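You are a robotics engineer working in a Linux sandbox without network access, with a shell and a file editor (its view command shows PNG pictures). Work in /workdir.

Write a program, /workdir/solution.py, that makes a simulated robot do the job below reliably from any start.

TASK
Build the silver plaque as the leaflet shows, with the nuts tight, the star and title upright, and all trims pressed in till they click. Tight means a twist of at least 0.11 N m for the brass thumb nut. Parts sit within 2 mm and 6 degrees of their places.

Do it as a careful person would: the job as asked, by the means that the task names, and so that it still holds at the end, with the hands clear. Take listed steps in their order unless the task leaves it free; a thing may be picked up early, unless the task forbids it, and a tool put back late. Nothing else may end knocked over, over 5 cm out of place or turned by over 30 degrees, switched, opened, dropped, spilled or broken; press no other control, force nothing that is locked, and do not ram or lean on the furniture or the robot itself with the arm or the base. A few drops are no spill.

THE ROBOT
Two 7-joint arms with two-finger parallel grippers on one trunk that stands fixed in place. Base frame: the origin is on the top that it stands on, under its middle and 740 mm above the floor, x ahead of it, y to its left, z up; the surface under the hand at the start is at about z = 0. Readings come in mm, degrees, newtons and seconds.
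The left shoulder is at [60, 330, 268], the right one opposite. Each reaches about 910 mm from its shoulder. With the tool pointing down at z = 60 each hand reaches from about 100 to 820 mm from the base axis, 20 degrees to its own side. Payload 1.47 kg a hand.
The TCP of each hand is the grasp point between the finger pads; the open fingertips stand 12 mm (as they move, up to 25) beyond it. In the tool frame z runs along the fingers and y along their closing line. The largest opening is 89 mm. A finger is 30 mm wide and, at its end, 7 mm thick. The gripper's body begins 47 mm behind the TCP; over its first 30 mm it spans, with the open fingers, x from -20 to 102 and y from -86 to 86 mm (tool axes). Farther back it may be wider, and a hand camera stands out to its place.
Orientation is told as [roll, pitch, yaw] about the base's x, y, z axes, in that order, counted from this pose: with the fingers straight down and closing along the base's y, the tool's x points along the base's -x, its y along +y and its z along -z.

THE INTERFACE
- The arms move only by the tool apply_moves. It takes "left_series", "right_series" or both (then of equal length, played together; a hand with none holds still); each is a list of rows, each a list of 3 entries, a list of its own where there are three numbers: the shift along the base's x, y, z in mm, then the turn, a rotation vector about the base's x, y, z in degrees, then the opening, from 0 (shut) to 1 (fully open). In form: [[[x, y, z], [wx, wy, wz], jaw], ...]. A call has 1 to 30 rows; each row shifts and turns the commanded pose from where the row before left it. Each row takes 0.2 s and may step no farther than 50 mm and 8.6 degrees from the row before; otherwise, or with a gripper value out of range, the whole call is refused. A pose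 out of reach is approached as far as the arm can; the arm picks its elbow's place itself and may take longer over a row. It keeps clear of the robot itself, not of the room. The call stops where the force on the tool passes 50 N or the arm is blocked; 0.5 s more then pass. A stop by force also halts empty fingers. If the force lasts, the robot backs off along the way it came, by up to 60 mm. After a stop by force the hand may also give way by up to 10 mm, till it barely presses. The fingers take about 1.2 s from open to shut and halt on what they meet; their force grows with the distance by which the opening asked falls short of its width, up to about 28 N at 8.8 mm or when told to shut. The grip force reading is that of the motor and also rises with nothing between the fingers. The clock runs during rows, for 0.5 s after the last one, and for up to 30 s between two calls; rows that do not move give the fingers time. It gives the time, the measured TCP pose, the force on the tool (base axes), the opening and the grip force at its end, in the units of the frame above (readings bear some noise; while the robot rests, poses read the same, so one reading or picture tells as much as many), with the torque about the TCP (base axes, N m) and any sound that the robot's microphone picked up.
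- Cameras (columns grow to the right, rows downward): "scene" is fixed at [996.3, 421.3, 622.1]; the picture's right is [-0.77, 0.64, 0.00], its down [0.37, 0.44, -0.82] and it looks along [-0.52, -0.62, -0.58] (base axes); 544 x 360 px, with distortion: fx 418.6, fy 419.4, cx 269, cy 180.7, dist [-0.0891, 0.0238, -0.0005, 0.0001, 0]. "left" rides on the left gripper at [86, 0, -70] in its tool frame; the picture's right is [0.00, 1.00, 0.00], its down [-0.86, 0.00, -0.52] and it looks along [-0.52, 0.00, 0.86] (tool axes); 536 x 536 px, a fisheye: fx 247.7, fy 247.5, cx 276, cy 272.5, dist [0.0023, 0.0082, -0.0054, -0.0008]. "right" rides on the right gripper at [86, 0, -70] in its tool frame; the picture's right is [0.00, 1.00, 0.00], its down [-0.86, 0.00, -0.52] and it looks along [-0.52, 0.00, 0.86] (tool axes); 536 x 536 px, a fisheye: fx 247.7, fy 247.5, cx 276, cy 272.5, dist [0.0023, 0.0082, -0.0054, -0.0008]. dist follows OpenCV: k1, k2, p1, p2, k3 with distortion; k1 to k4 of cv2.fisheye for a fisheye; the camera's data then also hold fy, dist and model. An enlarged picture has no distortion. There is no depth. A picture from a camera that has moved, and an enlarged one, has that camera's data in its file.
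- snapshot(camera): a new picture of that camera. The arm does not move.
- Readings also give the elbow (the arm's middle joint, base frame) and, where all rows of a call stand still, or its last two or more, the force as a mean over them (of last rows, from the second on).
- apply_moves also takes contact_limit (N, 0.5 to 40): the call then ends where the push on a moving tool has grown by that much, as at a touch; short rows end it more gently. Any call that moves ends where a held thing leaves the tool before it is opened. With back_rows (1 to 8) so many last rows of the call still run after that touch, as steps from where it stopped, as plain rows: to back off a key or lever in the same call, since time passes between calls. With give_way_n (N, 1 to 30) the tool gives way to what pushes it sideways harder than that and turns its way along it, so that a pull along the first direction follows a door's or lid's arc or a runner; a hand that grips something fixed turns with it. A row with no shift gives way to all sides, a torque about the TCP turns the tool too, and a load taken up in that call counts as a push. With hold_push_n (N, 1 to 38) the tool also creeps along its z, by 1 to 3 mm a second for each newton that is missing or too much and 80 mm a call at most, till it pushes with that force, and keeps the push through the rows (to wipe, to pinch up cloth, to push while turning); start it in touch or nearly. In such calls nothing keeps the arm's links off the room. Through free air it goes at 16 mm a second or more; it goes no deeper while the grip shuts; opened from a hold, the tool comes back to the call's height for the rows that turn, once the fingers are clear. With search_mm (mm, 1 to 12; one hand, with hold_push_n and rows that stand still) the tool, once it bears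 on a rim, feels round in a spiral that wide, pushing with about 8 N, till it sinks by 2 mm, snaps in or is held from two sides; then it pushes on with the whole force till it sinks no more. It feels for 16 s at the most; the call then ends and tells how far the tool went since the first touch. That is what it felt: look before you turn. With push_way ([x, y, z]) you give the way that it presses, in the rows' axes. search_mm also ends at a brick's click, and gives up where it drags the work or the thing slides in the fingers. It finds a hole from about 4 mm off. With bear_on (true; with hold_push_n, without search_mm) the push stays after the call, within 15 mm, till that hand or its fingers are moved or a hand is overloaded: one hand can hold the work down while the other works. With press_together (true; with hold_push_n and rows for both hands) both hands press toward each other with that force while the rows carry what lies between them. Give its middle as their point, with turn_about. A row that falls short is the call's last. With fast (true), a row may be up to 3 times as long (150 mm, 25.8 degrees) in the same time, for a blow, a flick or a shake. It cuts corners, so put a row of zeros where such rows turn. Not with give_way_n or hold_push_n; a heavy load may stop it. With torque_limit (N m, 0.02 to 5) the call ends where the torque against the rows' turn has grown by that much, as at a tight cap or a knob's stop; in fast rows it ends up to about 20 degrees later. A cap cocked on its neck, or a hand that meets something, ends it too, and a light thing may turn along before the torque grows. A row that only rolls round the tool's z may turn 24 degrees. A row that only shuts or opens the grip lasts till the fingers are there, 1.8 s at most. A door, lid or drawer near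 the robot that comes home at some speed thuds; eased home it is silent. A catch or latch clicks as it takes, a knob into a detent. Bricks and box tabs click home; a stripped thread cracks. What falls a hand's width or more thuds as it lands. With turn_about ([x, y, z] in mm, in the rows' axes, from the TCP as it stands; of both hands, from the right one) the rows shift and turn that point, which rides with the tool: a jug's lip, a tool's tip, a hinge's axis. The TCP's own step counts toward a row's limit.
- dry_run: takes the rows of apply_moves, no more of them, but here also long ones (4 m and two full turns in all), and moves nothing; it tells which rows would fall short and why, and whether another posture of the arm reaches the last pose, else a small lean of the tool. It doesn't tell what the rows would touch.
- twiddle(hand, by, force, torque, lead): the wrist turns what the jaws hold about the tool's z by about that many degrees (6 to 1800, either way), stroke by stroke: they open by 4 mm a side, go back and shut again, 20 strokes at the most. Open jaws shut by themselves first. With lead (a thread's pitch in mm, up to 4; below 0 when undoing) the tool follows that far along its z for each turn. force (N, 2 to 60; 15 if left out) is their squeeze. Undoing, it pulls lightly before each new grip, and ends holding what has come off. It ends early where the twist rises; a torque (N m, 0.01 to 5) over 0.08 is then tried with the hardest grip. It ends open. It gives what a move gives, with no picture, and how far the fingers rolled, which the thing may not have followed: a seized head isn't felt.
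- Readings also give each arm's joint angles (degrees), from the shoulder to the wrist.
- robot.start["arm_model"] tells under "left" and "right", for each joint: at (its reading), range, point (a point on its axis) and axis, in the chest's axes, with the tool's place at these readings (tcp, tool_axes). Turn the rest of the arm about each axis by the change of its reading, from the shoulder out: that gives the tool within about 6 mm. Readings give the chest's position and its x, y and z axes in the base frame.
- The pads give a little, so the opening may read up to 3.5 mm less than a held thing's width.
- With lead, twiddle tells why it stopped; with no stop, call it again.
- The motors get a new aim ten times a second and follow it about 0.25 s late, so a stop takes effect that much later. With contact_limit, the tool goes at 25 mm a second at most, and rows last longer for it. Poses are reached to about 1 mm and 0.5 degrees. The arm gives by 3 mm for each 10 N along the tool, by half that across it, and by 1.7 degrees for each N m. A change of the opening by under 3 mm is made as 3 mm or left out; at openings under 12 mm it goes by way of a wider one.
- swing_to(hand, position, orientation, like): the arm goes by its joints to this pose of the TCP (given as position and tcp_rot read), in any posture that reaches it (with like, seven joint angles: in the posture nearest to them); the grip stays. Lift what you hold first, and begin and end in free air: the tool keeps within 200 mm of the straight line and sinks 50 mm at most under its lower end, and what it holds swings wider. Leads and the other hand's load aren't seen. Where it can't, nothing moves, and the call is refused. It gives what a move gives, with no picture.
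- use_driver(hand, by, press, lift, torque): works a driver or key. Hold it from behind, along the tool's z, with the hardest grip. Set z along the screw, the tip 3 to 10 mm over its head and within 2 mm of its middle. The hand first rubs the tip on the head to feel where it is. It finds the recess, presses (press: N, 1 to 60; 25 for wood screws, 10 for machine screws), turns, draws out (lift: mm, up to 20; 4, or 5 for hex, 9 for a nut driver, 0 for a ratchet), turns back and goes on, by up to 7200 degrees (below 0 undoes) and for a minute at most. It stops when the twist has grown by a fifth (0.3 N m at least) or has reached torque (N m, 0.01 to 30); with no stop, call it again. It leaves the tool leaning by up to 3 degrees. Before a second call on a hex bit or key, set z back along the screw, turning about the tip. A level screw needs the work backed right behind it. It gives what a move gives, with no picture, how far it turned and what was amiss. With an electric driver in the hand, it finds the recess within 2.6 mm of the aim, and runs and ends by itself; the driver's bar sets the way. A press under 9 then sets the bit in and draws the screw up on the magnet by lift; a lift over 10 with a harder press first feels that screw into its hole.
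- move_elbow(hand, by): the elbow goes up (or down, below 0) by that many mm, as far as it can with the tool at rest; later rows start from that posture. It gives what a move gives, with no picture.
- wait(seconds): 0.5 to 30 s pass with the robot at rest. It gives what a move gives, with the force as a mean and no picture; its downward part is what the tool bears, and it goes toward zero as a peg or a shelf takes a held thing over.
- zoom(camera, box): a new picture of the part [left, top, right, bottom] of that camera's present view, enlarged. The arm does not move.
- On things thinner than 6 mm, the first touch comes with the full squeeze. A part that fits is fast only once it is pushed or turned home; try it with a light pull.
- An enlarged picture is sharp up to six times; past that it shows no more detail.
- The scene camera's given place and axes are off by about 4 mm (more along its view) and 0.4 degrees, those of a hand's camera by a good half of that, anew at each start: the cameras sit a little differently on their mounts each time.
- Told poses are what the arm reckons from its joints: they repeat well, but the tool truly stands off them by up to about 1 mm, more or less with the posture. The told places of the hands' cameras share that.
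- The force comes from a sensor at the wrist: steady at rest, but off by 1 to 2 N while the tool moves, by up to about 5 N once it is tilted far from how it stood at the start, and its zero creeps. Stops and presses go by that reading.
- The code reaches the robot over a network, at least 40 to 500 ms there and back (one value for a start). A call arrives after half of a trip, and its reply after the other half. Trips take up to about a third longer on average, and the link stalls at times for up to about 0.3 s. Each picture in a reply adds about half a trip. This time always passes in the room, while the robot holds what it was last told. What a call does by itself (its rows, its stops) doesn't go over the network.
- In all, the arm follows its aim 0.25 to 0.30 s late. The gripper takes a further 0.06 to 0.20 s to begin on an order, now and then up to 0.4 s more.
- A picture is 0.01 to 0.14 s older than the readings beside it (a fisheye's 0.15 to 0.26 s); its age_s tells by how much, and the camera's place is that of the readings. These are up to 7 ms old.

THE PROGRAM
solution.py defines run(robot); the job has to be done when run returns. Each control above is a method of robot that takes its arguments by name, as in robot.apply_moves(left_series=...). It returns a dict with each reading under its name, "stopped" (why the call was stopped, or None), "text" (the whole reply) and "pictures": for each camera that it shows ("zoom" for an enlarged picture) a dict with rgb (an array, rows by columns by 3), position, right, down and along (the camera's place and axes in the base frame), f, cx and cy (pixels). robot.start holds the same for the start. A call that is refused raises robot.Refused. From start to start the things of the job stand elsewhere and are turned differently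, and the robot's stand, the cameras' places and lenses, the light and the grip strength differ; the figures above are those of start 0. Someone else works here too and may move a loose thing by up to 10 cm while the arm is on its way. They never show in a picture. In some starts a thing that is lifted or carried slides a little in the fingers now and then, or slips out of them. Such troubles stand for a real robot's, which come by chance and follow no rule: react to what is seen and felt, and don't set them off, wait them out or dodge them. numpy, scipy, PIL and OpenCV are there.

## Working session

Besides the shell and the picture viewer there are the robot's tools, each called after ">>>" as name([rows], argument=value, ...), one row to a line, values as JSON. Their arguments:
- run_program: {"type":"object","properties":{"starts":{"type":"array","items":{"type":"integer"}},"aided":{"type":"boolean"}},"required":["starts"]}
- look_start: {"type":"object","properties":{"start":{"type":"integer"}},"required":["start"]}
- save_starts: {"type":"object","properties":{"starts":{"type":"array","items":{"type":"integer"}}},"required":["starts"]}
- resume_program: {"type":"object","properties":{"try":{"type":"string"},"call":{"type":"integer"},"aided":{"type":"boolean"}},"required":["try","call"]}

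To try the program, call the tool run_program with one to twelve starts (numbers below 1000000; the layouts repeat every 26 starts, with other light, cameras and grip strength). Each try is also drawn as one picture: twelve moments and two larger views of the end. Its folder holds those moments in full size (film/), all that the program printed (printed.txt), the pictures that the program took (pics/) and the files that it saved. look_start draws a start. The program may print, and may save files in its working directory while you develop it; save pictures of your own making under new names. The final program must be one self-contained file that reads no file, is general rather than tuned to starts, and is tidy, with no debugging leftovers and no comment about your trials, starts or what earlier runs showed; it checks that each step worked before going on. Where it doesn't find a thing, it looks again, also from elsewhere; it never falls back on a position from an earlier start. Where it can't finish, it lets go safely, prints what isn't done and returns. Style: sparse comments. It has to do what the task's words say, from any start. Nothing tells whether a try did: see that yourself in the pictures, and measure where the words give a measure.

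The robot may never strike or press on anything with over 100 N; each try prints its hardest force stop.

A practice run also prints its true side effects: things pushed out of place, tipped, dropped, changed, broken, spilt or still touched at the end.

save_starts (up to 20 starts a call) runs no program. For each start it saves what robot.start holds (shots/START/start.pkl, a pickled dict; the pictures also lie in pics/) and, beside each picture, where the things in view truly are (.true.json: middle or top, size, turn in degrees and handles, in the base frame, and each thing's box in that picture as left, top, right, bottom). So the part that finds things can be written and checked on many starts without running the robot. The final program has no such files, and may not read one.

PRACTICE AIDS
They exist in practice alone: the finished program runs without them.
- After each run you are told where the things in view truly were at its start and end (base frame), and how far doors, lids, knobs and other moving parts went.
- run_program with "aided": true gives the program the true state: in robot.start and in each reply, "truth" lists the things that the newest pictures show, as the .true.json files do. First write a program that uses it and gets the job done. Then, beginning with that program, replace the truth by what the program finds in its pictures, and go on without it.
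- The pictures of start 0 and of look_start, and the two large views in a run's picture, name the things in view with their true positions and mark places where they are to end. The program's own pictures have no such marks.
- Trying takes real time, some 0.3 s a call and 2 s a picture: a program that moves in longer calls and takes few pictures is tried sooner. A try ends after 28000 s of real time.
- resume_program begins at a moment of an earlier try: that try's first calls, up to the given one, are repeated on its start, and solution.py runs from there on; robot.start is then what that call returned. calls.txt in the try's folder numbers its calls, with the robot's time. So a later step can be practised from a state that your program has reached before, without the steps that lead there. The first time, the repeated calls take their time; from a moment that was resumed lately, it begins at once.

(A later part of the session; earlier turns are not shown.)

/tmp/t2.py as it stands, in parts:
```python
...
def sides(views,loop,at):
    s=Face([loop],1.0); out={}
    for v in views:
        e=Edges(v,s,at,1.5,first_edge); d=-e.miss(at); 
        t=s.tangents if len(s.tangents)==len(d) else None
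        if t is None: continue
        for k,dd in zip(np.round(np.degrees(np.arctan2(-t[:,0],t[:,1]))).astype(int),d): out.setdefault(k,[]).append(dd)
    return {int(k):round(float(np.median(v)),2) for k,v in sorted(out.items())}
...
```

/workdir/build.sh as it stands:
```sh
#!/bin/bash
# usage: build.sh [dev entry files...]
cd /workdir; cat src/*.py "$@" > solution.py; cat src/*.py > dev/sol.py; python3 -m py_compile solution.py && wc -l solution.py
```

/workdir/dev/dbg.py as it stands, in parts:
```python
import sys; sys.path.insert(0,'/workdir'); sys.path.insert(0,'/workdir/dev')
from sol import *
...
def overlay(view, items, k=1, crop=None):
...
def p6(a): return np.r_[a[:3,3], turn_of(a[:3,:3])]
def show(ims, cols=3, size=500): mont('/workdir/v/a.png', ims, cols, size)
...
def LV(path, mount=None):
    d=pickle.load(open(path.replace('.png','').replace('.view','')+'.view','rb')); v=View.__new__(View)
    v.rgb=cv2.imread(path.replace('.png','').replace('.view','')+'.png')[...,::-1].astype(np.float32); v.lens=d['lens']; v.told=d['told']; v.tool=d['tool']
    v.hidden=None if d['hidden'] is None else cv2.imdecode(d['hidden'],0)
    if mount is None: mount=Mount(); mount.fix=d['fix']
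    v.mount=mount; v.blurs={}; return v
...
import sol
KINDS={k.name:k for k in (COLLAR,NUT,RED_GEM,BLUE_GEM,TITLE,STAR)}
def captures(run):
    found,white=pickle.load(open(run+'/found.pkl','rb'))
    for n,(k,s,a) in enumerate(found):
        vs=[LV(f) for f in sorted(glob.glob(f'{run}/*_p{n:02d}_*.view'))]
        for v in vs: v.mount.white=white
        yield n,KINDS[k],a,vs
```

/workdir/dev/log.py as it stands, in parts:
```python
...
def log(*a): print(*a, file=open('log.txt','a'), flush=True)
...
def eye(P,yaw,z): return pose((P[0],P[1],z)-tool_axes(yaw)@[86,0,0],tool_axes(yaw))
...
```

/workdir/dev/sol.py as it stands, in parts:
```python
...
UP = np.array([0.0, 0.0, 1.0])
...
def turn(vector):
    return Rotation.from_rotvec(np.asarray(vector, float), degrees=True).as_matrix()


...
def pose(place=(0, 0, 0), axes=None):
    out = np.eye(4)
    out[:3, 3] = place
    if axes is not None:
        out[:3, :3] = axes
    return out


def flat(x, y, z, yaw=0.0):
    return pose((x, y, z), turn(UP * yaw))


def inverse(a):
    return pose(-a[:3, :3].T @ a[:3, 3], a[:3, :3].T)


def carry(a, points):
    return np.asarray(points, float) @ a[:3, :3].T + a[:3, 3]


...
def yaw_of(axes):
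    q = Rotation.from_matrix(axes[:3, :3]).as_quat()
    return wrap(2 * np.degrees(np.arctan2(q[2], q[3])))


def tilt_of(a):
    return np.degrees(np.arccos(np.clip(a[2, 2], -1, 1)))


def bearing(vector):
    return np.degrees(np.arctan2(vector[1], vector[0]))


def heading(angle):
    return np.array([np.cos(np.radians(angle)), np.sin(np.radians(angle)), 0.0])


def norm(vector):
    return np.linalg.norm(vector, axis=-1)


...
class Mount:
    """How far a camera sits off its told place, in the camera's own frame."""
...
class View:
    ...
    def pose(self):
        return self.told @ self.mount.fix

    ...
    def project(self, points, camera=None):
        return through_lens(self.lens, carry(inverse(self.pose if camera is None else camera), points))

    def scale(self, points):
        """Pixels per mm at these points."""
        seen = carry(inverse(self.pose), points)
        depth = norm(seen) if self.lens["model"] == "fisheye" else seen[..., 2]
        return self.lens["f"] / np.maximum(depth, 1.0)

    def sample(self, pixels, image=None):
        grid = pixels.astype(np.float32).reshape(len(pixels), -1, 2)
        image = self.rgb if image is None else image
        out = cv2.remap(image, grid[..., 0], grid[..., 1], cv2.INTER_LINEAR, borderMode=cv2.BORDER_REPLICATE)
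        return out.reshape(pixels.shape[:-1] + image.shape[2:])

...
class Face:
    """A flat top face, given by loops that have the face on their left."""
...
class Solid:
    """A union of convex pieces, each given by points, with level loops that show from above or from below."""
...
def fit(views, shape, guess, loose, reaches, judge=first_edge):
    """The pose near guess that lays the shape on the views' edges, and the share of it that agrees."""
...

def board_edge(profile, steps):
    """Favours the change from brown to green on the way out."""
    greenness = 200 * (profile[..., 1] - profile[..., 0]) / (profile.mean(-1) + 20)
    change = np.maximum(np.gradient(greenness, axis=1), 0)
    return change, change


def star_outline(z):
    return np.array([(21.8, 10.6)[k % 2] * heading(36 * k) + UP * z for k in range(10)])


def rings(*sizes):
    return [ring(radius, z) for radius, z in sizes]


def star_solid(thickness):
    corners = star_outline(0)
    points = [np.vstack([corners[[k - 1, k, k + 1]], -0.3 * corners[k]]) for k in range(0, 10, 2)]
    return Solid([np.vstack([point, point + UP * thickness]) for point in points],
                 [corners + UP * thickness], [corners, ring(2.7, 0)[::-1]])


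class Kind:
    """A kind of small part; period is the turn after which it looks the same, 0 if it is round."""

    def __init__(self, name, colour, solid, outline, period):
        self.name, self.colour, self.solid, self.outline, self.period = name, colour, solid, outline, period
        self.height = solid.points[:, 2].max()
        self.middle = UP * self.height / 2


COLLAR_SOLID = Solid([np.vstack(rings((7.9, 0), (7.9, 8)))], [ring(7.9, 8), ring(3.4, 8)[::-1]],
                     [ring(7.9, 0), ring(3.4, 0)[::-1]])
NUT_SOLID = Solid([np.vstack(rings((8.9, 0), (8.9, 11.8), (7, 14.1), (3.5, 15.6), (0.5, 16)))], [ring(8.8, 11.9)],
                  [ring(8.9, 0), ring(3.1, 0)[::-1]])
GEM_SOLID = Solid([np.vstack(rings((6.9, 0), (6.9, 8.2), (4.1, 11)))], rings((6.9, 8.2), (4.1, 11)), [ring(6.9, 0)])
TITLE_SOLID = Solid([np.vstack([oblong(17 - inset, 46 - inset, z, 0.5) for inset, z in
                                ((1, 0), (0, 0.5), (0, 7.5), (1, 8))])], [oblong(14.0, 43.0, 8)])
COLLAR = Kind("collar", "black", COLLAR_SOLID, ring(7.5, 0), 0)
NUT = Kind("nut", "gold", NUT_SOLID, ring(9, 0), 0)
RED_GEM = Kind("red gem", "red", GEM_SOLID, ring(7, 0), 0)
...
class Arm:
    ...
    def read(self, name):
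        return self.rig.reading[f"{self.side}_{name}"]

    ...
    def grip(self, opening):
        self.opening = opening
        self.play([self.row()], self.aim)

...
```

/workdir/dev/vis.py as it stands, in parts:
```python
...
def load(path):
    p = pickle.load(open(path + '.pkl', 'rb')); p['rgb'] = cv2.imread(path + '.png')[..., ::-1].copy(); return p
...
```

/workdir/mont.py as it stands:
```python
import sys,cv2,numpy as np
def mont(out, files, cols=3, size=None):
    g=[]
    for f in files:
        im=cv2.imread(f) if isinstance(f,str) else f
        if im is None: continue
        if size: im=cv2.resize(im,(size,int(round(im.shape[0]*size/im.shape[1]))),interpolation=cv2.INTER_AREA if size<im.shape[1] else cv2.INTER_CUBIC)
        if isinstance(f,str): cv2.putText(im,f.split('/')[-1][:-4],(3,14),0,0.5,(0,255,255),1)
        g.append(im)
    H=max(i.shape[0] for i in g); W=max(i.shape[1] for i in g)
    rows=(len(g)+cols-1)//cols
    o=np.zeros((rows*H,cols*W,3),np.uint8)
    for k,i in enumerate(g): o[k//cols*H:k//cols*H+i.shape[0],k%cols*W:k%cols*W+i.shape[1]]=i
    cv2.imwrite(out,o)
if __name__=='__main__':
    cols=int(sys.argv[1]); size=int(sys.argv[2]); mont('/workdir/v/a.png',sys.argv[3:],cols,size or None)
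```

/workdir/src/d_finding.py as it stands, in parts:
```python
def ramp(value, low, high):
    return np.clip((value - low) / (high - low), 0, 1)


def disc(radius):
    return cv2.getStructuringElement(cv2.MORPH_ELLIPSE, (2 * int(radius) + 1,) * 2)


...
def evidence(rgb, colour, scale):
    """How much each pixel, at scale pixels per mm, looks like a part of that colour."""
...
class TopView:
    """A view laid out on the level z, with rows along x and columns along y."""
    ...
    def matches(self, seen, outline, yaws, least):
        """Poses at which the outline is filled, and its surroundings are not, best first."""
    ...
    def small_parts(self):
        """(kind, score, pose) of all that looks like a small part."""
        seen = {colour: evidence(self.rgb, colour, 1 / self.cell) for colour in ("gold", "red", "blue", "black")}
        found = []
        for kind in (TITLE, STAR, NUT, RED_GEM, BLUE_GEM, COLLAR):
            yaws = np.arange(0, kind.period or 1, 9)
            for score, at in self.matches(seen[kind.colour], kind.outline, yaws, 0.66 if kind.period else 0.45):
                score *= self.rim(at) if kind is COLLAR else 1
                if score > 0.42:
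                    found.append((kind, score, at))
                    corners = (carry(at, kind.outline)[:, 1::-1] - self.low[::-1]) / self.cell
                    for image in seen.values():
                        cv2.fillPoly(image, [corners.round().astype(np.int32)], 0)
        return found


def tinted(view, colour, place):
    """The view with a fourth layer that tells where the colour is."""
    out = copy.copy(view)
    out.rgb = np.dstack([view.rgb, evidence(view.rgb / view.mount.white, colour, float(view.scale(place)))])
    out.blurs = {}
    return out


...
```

View /workdir/v/a.png

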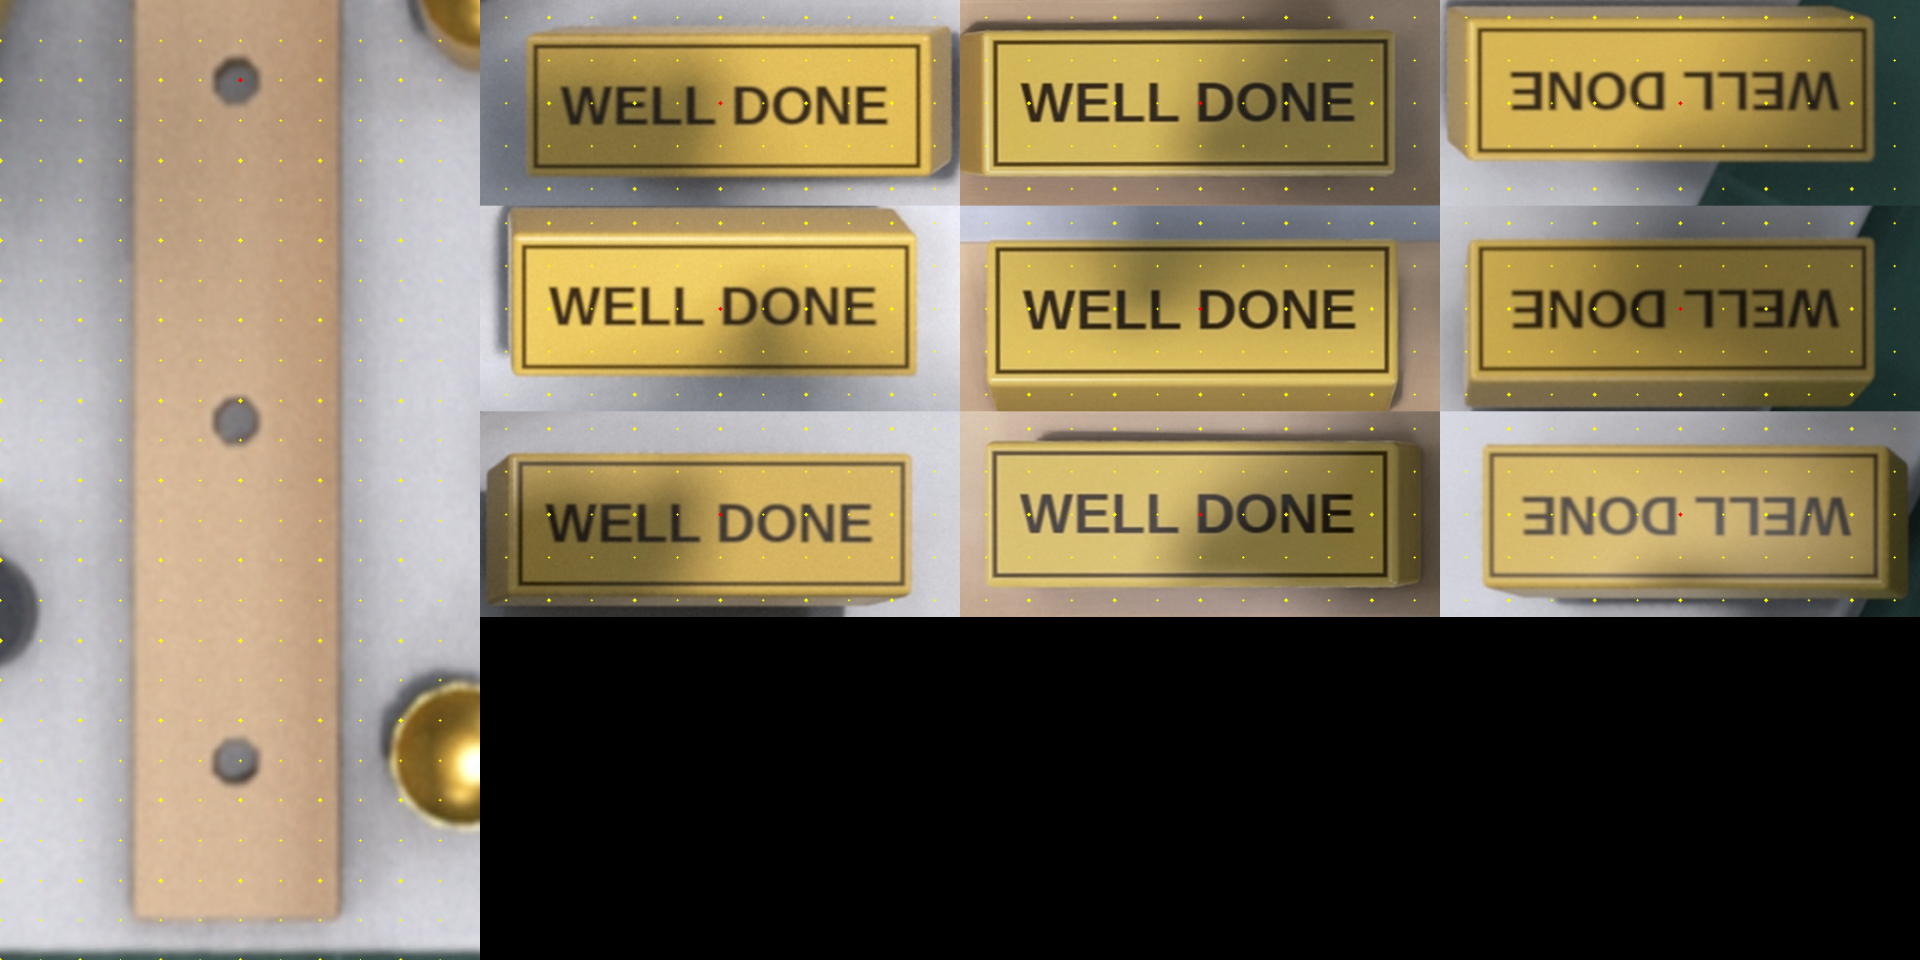

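```bash
cd /workdir; cat > src/c_parts.py <<'EOF'


# Each part has its origin in the middle of the face that it sits on, and x toward the plaque's top end.
BOARD, SHEET, LAYER, POST_TOP, PIN_TOP, SHOULDER = 20.0, 5.0, 5.2, 62.5, 51.0, 45.0
TRAY, STRIP, CARD_REST = 6.0, 11.0, 14.0
CORNERS = [(57, 35), (57, -35), (-57, -35), (-57, 35)]
WINDOW_X, GEM_X, TITLE_X = 19.0, -24.0, -45.0
STRIP_HOLES = (0.0, -42.5, -85.0)


def oblong(length, width, z, bevel=0.0, x=0.0):
    a, b = length / 2, width / 2
    corners = [(a, b - bevel), (a - bevel, b), (bevel - a, b), (-a, b - bevel)] if bevel else [(a, b), (-a, b)]
    corners += [(-p, -q) for p, q in corners]
    return np.array([(x + p, q, z) for p, q in corners], float)


def ring(radius, z, sides=24, x=0.0, y=0.0):
    return np.array([radius * heading((k + 0.5) * 360 / sides) + (x, y, z) for k in range(sides)])


def rings(*sizes):
    return [ring(radius, z) for radius, z in sizes]


def star_outline(z):
    return np.array([(21.8, 10.6)[k % 2] * heading(36 * k) + UP * z for k in range(10)])


def star_solid(thickness):
    corners = star_outline(0)
    points = [np.vstack([corners[[k - 1, k, k + 1]], -0.3 * corners[k]]) for k in range(0, 10, 2)]
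    return Solid([np.vstack([point, point + UP * thickness]) for point in points],
                 [corners + UP * thickness], [corners, ring(2.7, 0)[::-1]])


class Sheet:
    """A flat part. The fingers close along its x, on a piece of that width whose middle lies at grip."""

    def __init__(self, name, colour, loops, width, grip, level):
        self.name, self.colour, self.loops, self.width, self.grip = name, colour, loops, width, grip
        self.face = Face(loops, 2.0 if len(loops) > 1 else 1.0)
        self.seat = flat(0 if len(loops) > 1 else WINDOW_X, 0, BOARD + LAYER * level)


def card(colour, window, level):
    hole = oblong(window, window, SHEET, 0.0 if colour == "brown" else window / 10, WINDOW_X)
    inner = WINDOW_X - window / 2
    return Sheet(f"{colour} card", colour, [oblong(134, 90, SHEET, 2.0), hole[::-1]], inner + 67, (inner - 67) / 2, level)


MIRROR = Sheet("mirror tile", "grey", [oblong(51.7, 51.7, 4.0, 1.5)], 51.7, 0.0, 0)
BROWN, BLACK, BLUE, RED, SILVER = (card(*sizes, level) for level, sizes in enumerate(
    (("brown", 54.5), ("black", 44.0), ("blue", 50.0), ("red", 56.0), ("silver", 63.0))))
SHEETS = [BROWN, MIRROR, BLACK, BLUE, RED, SILVER]
FRONT = SILVER.seat[2, 3] + SHEET

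BOARD_SOLID = Solid([np.concatenate([oblong(170 - inset, 126 - inset, z, 1.0) for inset, z in
                                     ((4, 0), (0, 2), (0, 17), (1.6, 19), (6, 20))])], spacing=2.5)
TRAY_LOOPS = [oblong(250, 220, TRAY, x=30), oblong(26, 210, STRIP)]
TRAY_FACE = Face(TRAY_LOOPS, 3.0)
HOLE_FACE = Face([ring(2.9, 0, 16)[::-1]], 0.5)
TITLE_BORDER = Face([oblong(14.5, 45.6, 8)], 1.0)


class Kind:
    """A kind of small part.

    period is the turn after which it looks the same, 0 if it is round; waist is the height of its straight sides;
    ways lists the bearing, width and middle of each grip; foot is the pin or tab under it.
    """

    def __init__(self, name, colour, count, solid, outline, period, waist, ways, foot=None):
        self.name, self.colour, self.count, self.solid, self.outline = name, colour, count, solid, outline
        self.period, self.waist, self.ways, self.foot = period, waist, ways, foot
        self.points = solid.points if foot is None else np.vstack([solid.points, foot])
        self.height, self.depth = self.points[:, 2].max(), -self.points[:, 2].min()
        self.middle = UP * self.height / 2


def round_ways(width):
    return [(angle, width, 0.0) for angle in range(0, 360, 15)]


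COLLAR_SOLID = Solid([np.vstack(rings((7.9, 0), (7.9, 8)))], [ring(7.9, 8), ring(3.4, 8)[::-1]],
                     [ring(7.9, 0), ring(3.4, 0)[::-1]])
NUT_SOLID = Solid([np.vstack(rings((8.9, 0), (8.9, 11.8), (7, 14.1), (3.5, 15.6), (0.5, 16)))], [ring(8.8, 11.9)],
                  [ring(8.9, 0), ring(3.1, 0)[::-1]])
GEM_SOLID = Solid([np.vstack(rings((6.9, 0), (6.9, 8.2), (4.1, 11)))], rings((6.9, 8.2), (4.1, 11)), [ring(6.9, 0)])
TITLE_SOLID = Solid([np.vstack([oblong(17 - inset, 47.6 - inset, z, 0.5) for inset, z in
                                ((1, 0), (0, 0.5), (0, 7.5), (1, 8))])])
COLLAR = Kind("collar", "black", 4, COLLAR_SOLID, ring(7.5, 0), 0, 8.0, round_ways(15.6))
NUT = Kind("nut", "gold", 4, NUT_SOLID, ring(9, 0), 0, 11.8, round_ways(18.0))
RED_GEM, BLUE_GEM = (Kind(f"{colour} gem", colour, count, GEM_SOLID, ring(7, 0), 0, 8.2, round_ways(13.6),
                          np.vstack(rings((2.6, 0), (2.6, -4.5)))) for colour, count in (("red", 1), ("blue", 2)))
TITLE = Kind("title", "gold", 1, TITLE_SOLID, oblong(18, 47, 0), 180, 8.0,
             [(angle, 47.6 if angle % 180 else 17.0, 0.0) for angle in range(0, 360, 90)],
             np.vstack([oblong(6.5, 30, z) for z in (0, -4.8)]))
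STAR = Kind("star", "gold", 1, star_solid(10.7), star_outline(0), 72, 10.7,
            [(angle, 39.4, -2.1 if angle % 72 else 2.1) for angle in range(0, 360, 36)])
KINDS = [TITLE, STAR, NUT, RED_GEM, BLUE_GEM, COLLAR]
GEMS = (RED_GEM, BLUE_GEM)
EOF
python3 - <<'EOF'
s=open('/workdir/src/d_finding.py').read()
a=s.index('def tinted(view')
s=s[:a]+'''def board_edge(profile, steps):
    """Favours the change from brown to green on the way out."""
    greenness = 200 * (profile[..., 1] - profile[..., 0]) / (profile.mean(-1) + 20)
    change = np.maximum(np.gradient(greenness, axis=1), 0)
    return change, change


def dark_line(profile, steps):
    """Favours a thin line that is darker than both its sides."""
    light = np.log(profile[..., :2].mean(-1) + 20)
    stride = max(1, int(round(5 / (steps[1] - steps[0]))))
    padded = np.pad(light, ((0, 0), (stride, stride)), "edge")
    depth = 40 * np.maximum(np.minimum(padded[:, :-2 * stride], padded[:, 2 * stride:]) - light, 0)
    return -light, depth


def tinted(view, colour, place):
    """The view with a fourth layer that tells where the colour is."""
    out = copy.copy(view)
    out.rgb = np.dstack([view.rgb, evidence(view.rgb / view.mount.white, colour, float(view.scale(place)))])
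    out.blurs = {}
    return out


def tinted_edge(profile, steps):
    """Favours edges with the part's colour inside and without it outside."""
    change = norm(np.gradient(profile[..., :3], axis=1)) * 150 / (profile[..., :3].mean(-1) + 40)
    stride = max(1, int(round(3 / (steps[1] - steps[0]))))
    tint = np.pad(profile[..., 3], ((0, 0), (stride, stride)), "edge")
    inside, outside = tint[:, :-2 * stride], tint[:, 2 * stride:]
    return change, np.minimum(change, 8 + change / 4) * (0.1 + inside * (1.25 - outside))


def crossing(eyes, points):
    """The point nearest to the lines of sight."""
    rays = (points - eyes) / norm(points - eyes)[:, None]
    across = np.eye(3) - rays[:, :, None] * rays[:, None]
    return np.linalg.solve(across.sum(0) + 1e-4 * np.eye(3), np.einsum("nij,nj->i", across, eyes) + 1e-4 * points[0])


def coverage(views, kind, at):
    """How well the part's colour fills its figure in the tinted views, and ends there; a gem's pin is white."""
    scores = []
    for view in views:
        def figure(pieces):
            mask = np.zeros(view.rgb.shape[:2], np.uint8)
            for piece in pieces:
                cv2.fillConvexPoly(mask, cv2.convexHull(view.project(carry(at, piece)).round().astype(np.int32)), 1)
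            return mask

        body, tint = figure(kind.solid.pieces), view.rgb[..., 3]
        near = cv2.distanceTransform(1 - body, cv2.DIST_L2, 3) < 2 * view.scale(at[:3, 3])
        if kind in GEMS and carry(inverse(at), view.place)[2] < 0:
            body[figure([kind.foot]) > 0] = 0
        near &= view.hidden == 0
        scores.append((tint * body)[near].sum() / (np.maximum(tint, body)[near].sum() + 1))
    return float(np.mean(scores))


def read_title(views, at):
    """The title's pose by its border line, turned so that its x is the lettering's up, and how clearly it reads."""
    at, quality = fit(views, TITLE_BORDER, at, (2, 2, 2, 8, 5, 4), (2, 1.3, 0.8, 0.8), dark_line)
    up, along = np.meshgrid(np.arange(-0.7, 2.2, 0.15), np.arange(0.0, 8.0, 0.15))
    bare = np.dstack([up, along, np.full_like(up, 8)])
    # The upper half of the two Ls holds far less ink than the place opposite to it.
    ink = np.zeros(2)
    for view in views:
        for k, side in enumerate((1, -1)):
            light = view.sample(view.project(carry(at, bare * (side, side, 1))))[..., :2].mean(-1)
            ink[k] += np.mean(1 - light / cv2.dilate(light, disc(9)).clip(1))
    sureness = (ink[1] - ink[0]) / (ink.sum() + 0.05 * len(views))
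    return at @ flat(0, 0, 0, 180 * (sureness < 0)), quality * ramp(abs(sureness), 0.03, 0.12)


def locate(views, kind, rough):
    """The pose of the small part near rough, however it lies, and how well it fits."""
    views = [tinted(view, kind.colour, rough) for view in views]
    sights = []
    for view in views:
        top = TopView(view, rough - 45, rough + 45, rough[2])
        found = top.matches(top.rgb[..., 3], kind.outline, np.arange(0, kind.period or 1, 6), 0.25)
        if found:
            sights.append((view.place, max(found, key=lambda f: f[0] - norm(f[1][:3, 3] - rough) / 50)[1]))
    if len(sights) < 2:
        return None, 0.0
    middle = crossing(np.array([eye for eye, _ in sights]), np.array([at[:3, 3] for _, at in sights]))
    level, loose = sights[1][1][:3, :3], (4, 4, 4, 15, 15, 8)

    def tried(axes, spreads, reaches):
        return fit(views, kind.solid, pose(middle - axes @ kind.middle, axes), spreads, reaches, tinted_edge)

    def judged(at, quality):
        return at, (quality + coverage(views, kind, at)) / 2

    flips = [level, turn((180, 0, 0))] if kind in GEMS else [level]
    best = max((judged(*tried(axes, (4, 4, 4, 0, 0, 8 * bool(kind.period)), (4, 2, 1, 1))) for axes in flips),
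               key=lambda t: t[1])
    tilts = {STAR: (15,), TITLE: (30,), COLLAR: (30, 65)}.get(kind, (35, 90, 135))
    tries = [tried(turn(tilt * heading(way)) @ level, loose, (3, 2)) for tilt in tilts for way in range(0, 360, 45)]
    tries = [judged(*fit(views, kind.solid, at, loose, (2, 1, 1), tinted_edge))
             for at, _ in sorted(tries, key=lambda t: -t[1])[:5] + [best]]
    free = max(tries, key=lambda t: t[1])
    if free[1] > best[1] + 0.025 and 5 < tilt_of(free[0]) < 165:
        best = free
    if kind is TITLE:
        return read_title(views, best[0])
    at = best[0] @ pose(UP * 8, turn((180, 0, 0))) if kind is COLLAR and tilt_of(best[0]) > 90 else best[0]
    if not kind.period:
        at = pose(at[:3, 3], turn(UP * bearing(at[:3, 2])) @ turn((0, tilt_of(at), 0)))
    return at, best[1]
'''
s=s.replace("for kind in (TITLE, STAR, NUT, RED_GEM, BLUE_GEM, COLLAR):","for kind in KINDS:")
open('/workdir/src/d_finding.py','w').write(s)
s=open('/workdir/dev/dbg.py').read()
s=s.replace("KINDS={k.name:k for k in (COLLAR,NUT,RED_GEM,BLUE_GEM,TITLE,STAR)}","BYNAME={k.name:k for k in sol.KINDS}").replace("KINDS[k],a,vs","BYNAME[k],a,vs").replace("mount=Mount(); mount.fix=d['fix']","mount=Mount(); mount.fix=d['fix']; mount.white=d.get('white',mount.white)")
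open('/workdir/dev/dbg.py','w').write(s)
EOF
./build.sh; cat > /tmp/t8.py <<'EOF'
import sys,time; sys.path.insert(0,'/workdir/dev')
from dbg import *
names=sys.argv[1].split(','); ims=[]
for s in sys.argv[2:]:
    for n,k,a,vs in captures(f'/workdir/runs/013_start{s}'):
        if not any(x in k.name for x in names): continue
        t=time.time(); b,q=locate(vs,k,a[:3,3]); 
        print(s,n,k.name,b[:3,3].round(1),'tilt',round(tilt_of(b)),'yaw',round(yaw_of(b)),'low',carry(b,k.points)[:,2].min().round(1),'q',round(q,2),'t',round(time.time()-t,1),flush=True)
        if tilt_of(b)>5 or k is TITLE:
            im=np.hstack([cv2.resize(overlay(v,[(k.solid,b)],1,1.6),(130,130)) for v in vs]); cv2.putText(im,f'{s}/{n} {tilt_of(b):.0f}',(2,12),0,0.45,(255,255,255),1); ims.append(im)
pickle.dump(ims,open(f'/tmp/ims{sys.argv[2]}.pkl','wb'))
EOF
(OMP_NUM_THREADS=1 python3 /tmp/t8.py title,gem,nut,collar,star 2 5 9 > /tmp/o1.txt &  OMP_NUM_THREADS=1 python3 /tmp/t8.py title,gem,nut,collar,star 12 17 23 > /tmp/o2.txt; wait); cat /tmp/o1.txt /tmp/o2.txt; python3 -c "
import pickle;from mont import mont
mont('v/a.png',pickle.load(open('/tmp/ims2.pkl','rb'))+pickle.load(open('/tmp/ims12.pkl','rb')),4)"
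```

```text
785 solution.py
2 0 collar [531.9 258.3   5.9] tilt 0 yaw 0 low 5.9 q 0.82 t 0.7
2 1 blue gem [397.9 115.6  10.1] tilt 0 yaw 0 low 5.6 q 0.83 t 0.9
2 2 red gem [385.  235.2  10.3] tilt 0 yaw 0 low 5.8 q 0.8 t 0.9
2 3 nut [344.4 278.9   0.3] tilt 0 yaw 0 low 0.3 q 0.86 t 0.9
2 4 nut [434.   64.6   0. ] tilt 0 yaw 0 low 0.0 q 0.81 t 0.9
2 5 nut [483.8 157.5   5.7] tilt 0 yaw 0 low 5.7 q 0.7 t 0.9
2 6 collar [521.8 110.1   5.8] tilt 0 yaw 0 low 5.8 q 0.78 t 0.7
2 7 title [404.1 303.7   5. ] tilt 36 yaw 76 low -0.9 q 0.77 t 0.8
2 8 star [345.1  91.5   4.5] tilt 12 yaw 65 low 0.7 q 0.86 t 1.0
2 9 nut [584.9 169.5   6.2] tilt 0 yaw 0 low 6.2 q 0.79 t 0.9
2 10 blue gem [490.9  91.3  17.1] tilt 180 yaw -90 low 6.1 q 0.75 t 0.9
2 11 collar [605.9  73.3   5.1] tilt 32 yaw -48 low 0.9 q 0.77 t 0.7
2 12 collar [560.9  38.6  -0.2] tilt 0 yaw 0 low -0.2 q 0.69 t 0.7
5 0 blue gem [380.8 115.8   9.9] tilt 0 yaw 0 low 5.4 q 0.78 t 0.8
5 1 star [391.8 185.1   5.1] tilt 0 yaw 56 low 5.1 q 0.91 t 0.9
5 2 blue gem [484.6 132.1   9.7] tilt 0 yaw 0 low 5.2 q 0.82 t 0.8
5 3 red gem [521.4 225.2   9.5] tilt 0 yaw 0 low 5.0 q 0.76 t 0.9
5 4 nut [610.7 211.5   7.3] tilt 87 yaw -8 low -1.5 q 0.83 t 0.9
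5 5 nut [347.2 110.7   2.6] tilt 20 yaw 180 low -0.4 q 0.84 t 1.0
5 6 nut [539.8  54.1  -0.9] tilt 0 yaw 0 low -0.9 q 0.82 t 0.9
5 7 collar [426.7  70.8   3.2] tilt 27 yaw -89 low -0.4 q 0.77 t 0.7
5 8 title [449.7 250.3  10.6] tilt 1 yaw 180 low 5.7 q 0.95 t 0.8
5 9 collar [574.3 285.7   5.1] tilt 0 yaw 0 low 5.1 q 0.72 t 0.7
5 10 nut [568.7 107.4   5. ] tilt 0 yaw 0 low 5.0 q 0.82 t 0.9
5 11 collar [391.   67.3  -0. ] tilt 0 yaw 0 low -0.0 q 0.68 t 0.7
5 12 collar [346.8 275.3   4.1] tilt 0 yaw 0 low 4.1 q 0.36 t 0.7
9 0 star [391.7 284.5   6.2] tilt 0 yaw 56 low 6.2 q 0.8 t 0.9
9 1 nut [342.3 343.2   0.8] tilt 0 yaw 0 low 0.8 q 0.8 t 0.9
9 2 collar [539.5 231.2   6. ] tilt 0 yaw 0 low 6.0 q 0.77 t 0.7
9 3 blue gem [435.7 148.1  11.4] tilt 180 yaw -90 low 0.4 q 0.79 t 0.9
9 4 nut [349.  204.1   4.2] tilt 26 yaw 171 low 0.3 q 0.81 t 1.0
9 5 title [492.9 393.9  11.5] tilt 2 yaw 141 low 6.5 q 0.71 t 0.8
9 6 red gem [591.6 270.5  10.8] tilt 0 yaw 0 low 6.3 q 0.77 t 0.9
9 7 nut [534.3 162.7   0.5] tilt 0 yaw 0 low 0.5 q 0.78 t 0.8
9 8 collar [532.7 313.5   6.4] tilt 0 yaw 0 low 6.4 q 0.79 t 0.6
9 9 blue gem [410.1 207.3  17.3] tilt 180 yaw -90 low 6.3 q 0.78 t 0.9
9 10 nut [387.6 186.4   6.6] tilt 0 yaw 0 low 6.6 q 0.82 t 0.9
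9 11 collar [595.7 361.4   6.4] tilt 0 yaw 0 low 6.4 q 0.72 t 0.8
9 12 collar [403.  220.6   6. ] tilt 0 yaw 0 low 6.0 q 0.64 t 0.7
12 0 collar [493.5 245.6   5.1] tilt 0 yaw 0 low 5.1 q 0.77 t 0.8
12 1 blue gem [409.3 164.7   3.5] tilt 0 yaw 0 low -1.0 q 0.86 t 0.8
12 2 collar [414.8 222.4   5.8] tilt 0 yaw 0 low 5.8 q 0.77 t 0.7
12 3 blue gem [462.3 166.3   4.2] tilt 0 yaw 0 low -0.3 q 0.87 t 0.9
12 4 collar [586.4 178.6   4.8] tilt 53 yaw -97 low -1.5 q 0.62 t 0.7
12 5 nut [528.5 169.2   0.4] tilt 0 yaw 0 low 0.4 q 0.83 t 0.8
12 6 nut [551.9 391.6   5.9] tilt 0 yaw 0 low 5.9 q 0.83 t 0.9
12 7 nut [480.7 300.5   6.1] tilt 0 yaw 0 low 6.1 q 0.82 t 1.0
12 8 title [409.9 295.3  10. ] tilt 2 yaw -23 low 5.0 q 0.91 t 0.9
12 9 red gem [366.6 440.6   6.7] tilt 90 yaw -100 low -0.1 q 0.82 t 0.9
12 10 star [339.8 205.    2.8] tilt 11 yaw 3 low -0.6 q 0.89 t 1.0
12 11 nut [477.7 204.4   5.9] tilt 0 yaw 0 low 5.9 q 0.8 t 0.9
12 12 collar [369.9 343.4   5.6] tilt 0 yaw 0 low 5.6 q 0.79 t 0.7
17 0 blue gem [513.4  65.9   4.1] tilt 0 yaw 0 low -0.4 q 0.77 t 0.8
17 1 collar [412.9 149.4   5.6] tilt 0 yaw 0 low 5.6 q 0.75 t 0.7
17 2 collar [396.8 257.3   5.4] tilt 0 yaw 0 low 5.4 q 0.77 t 0.6
17 3 nut [616.8 179.6  -0.3] tilt 0 yaw 0 low -0.3 q 0.73 t 0.8
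17 4 blue gem [490.8 115.5  10. ] tilt 0 yaw 0 low 5.5 q 0.82 t 0.8
17 5 red gem [390.7 188.4   9.7] tilt 0 yaw 0 low 5.2 q 0.74 t 0.8
17 6 title [553.8 277.2   9.8] tilt 1 yaw 27 low 4.9 q 0.71 t 0.8
17 7 collar [553.7  68.2   2.9] tilt 24 yaw -84 low -0.3 q 0.74 t 0.7
17 8 nut [611.  111.6   3.1] tilt 26 yaw 6 low -0.8 q 0.78 t 0.9
17 9 nut [460.5  63.2   0.1] tilt 0 yaw 0 low 0.1 q 0.8 t 1.0
17 10 nut [564.6 159.3   5.2] tilt 0 yaw 0 low 5.2 q 0.76 t 1.0
17 11 star [341.9 211.4   2.8] tilt 11 yaw 67 low -0.5 q 0.88 t 1.1
17 12 collar [615.  252.6  -0. ] tilt 0 yaw 0 low -0.0 q 0.62 t 0.7
23 0 blue gem [358.8 159.9  11.4] tilt 0 yaw 0 low 6.9 q 0.67 t 0.9
23 1 blue gem [376.  126.3  11.6] tilt 0 yaw 0 low 7.1 q 0.72 t 0.9
23 2 star [392.5 303.2   6.5] tilt 0 yaw 61 low 6.5 q 0.78 t 1.0
23 3 nut [536.7 240.3   6.4] tilt 0 yaw 0 low 6.4 q 0.68 t 0.9
23 4 nut [493.1 110.    1.3] tilt 0 yaw 0 low 1.3 q 0.75 t 0.9
23 5 title [615.7 279.9   8. ] tilt 18 yaw -134 low -0.6 q 0.57 t 0.8
23 6 collar [545.6 156.2   6.6] tilt 0 yaw 0 low 6.6 q 0.65 t 0.8
23 7 nut [489.5 288.2   6.8] tilt 0 yaw 0 low 6.8 q 0.68 t 0.9
23 8 red gem [324.8 222.1  11.7] tilt 180 yaw -90 low 0.7 q 0.65 t 0.8
23 9 collar [513.9 156.2   6.3] tilt 0 yaw 0 low 6.3 q 0.66 t 0.7
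23 10 nut [414.5 119.6   8.9] tilt 88 yaw -87 low 0.1 q 0.76 t 0.9
23 11 collar [505.2 389.5   0.8] tilt 0 yaw 0 low 0.8 q 0.54 t 0.7
23 12 collar [511.  331.6   7. ] tilt 0 yaw 0 low 7.0 q 0.68 t 0.7
```

View /workdir/v/a.png

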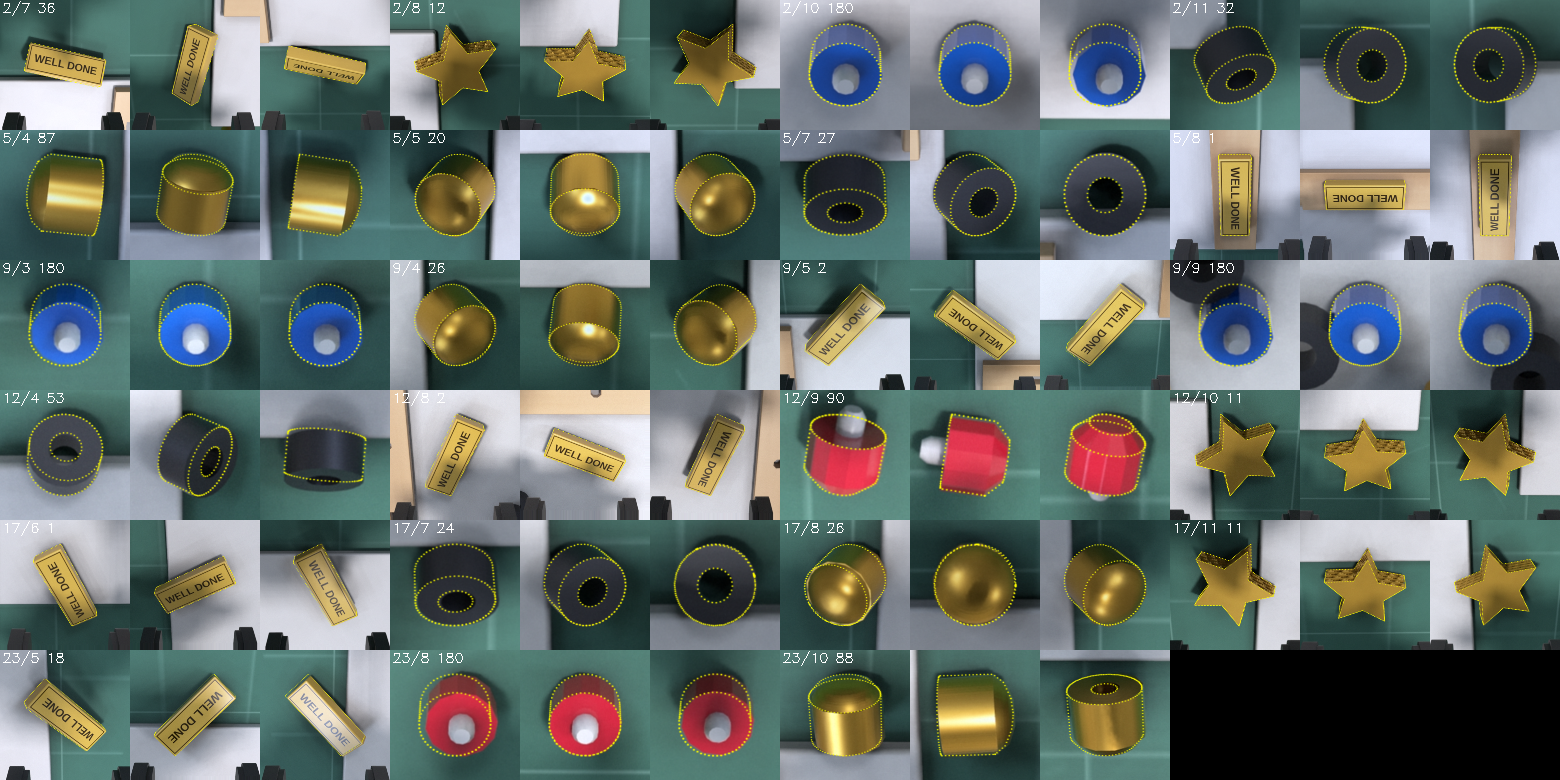

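```bash
cd /workdir; sed -i 's/COLLAR: (30, 65)}/COLLAR: (30, 60, 90)}/' src/d_finding.py; ./build.sh; cat > /tmp/t13.py <<'EOF'
import sys,time; sys.path.insert(0,'/workdir/dev')
from dbg import *
ims=[]
for s,m in ((5,12),(23,11),(17,12)):
  for n,k,a,vs in captures(f'/workdir/runs/013_start{s}'):
    if n!=m: continue
    b,q=locate(vs,k,a[:3,3]); print(p6(b),q)
    ims+=[overlay(v,[(k.solid,b)]) for v in vs]+[cv2.cvtColor((tinted(v,'black',a[:3,3]).rgb[...,3]*255).astype(np.uint8),cv2.COLOR_GRAY2BGR) for v in vs]
show(ims,6,250)
EOF
python3 /tmp/t13.py
```

```text
785 solution.py
[ 348.06  275.27    6.28 -118.53    6.06  129.53] 0.595617718533342
[505.18 389.53   0.77   0.     0.     0.  ] 0.5378629095071901
[615.04 252.63  -0.03   0.     0.     0.  ] 0.6213894120075835
```

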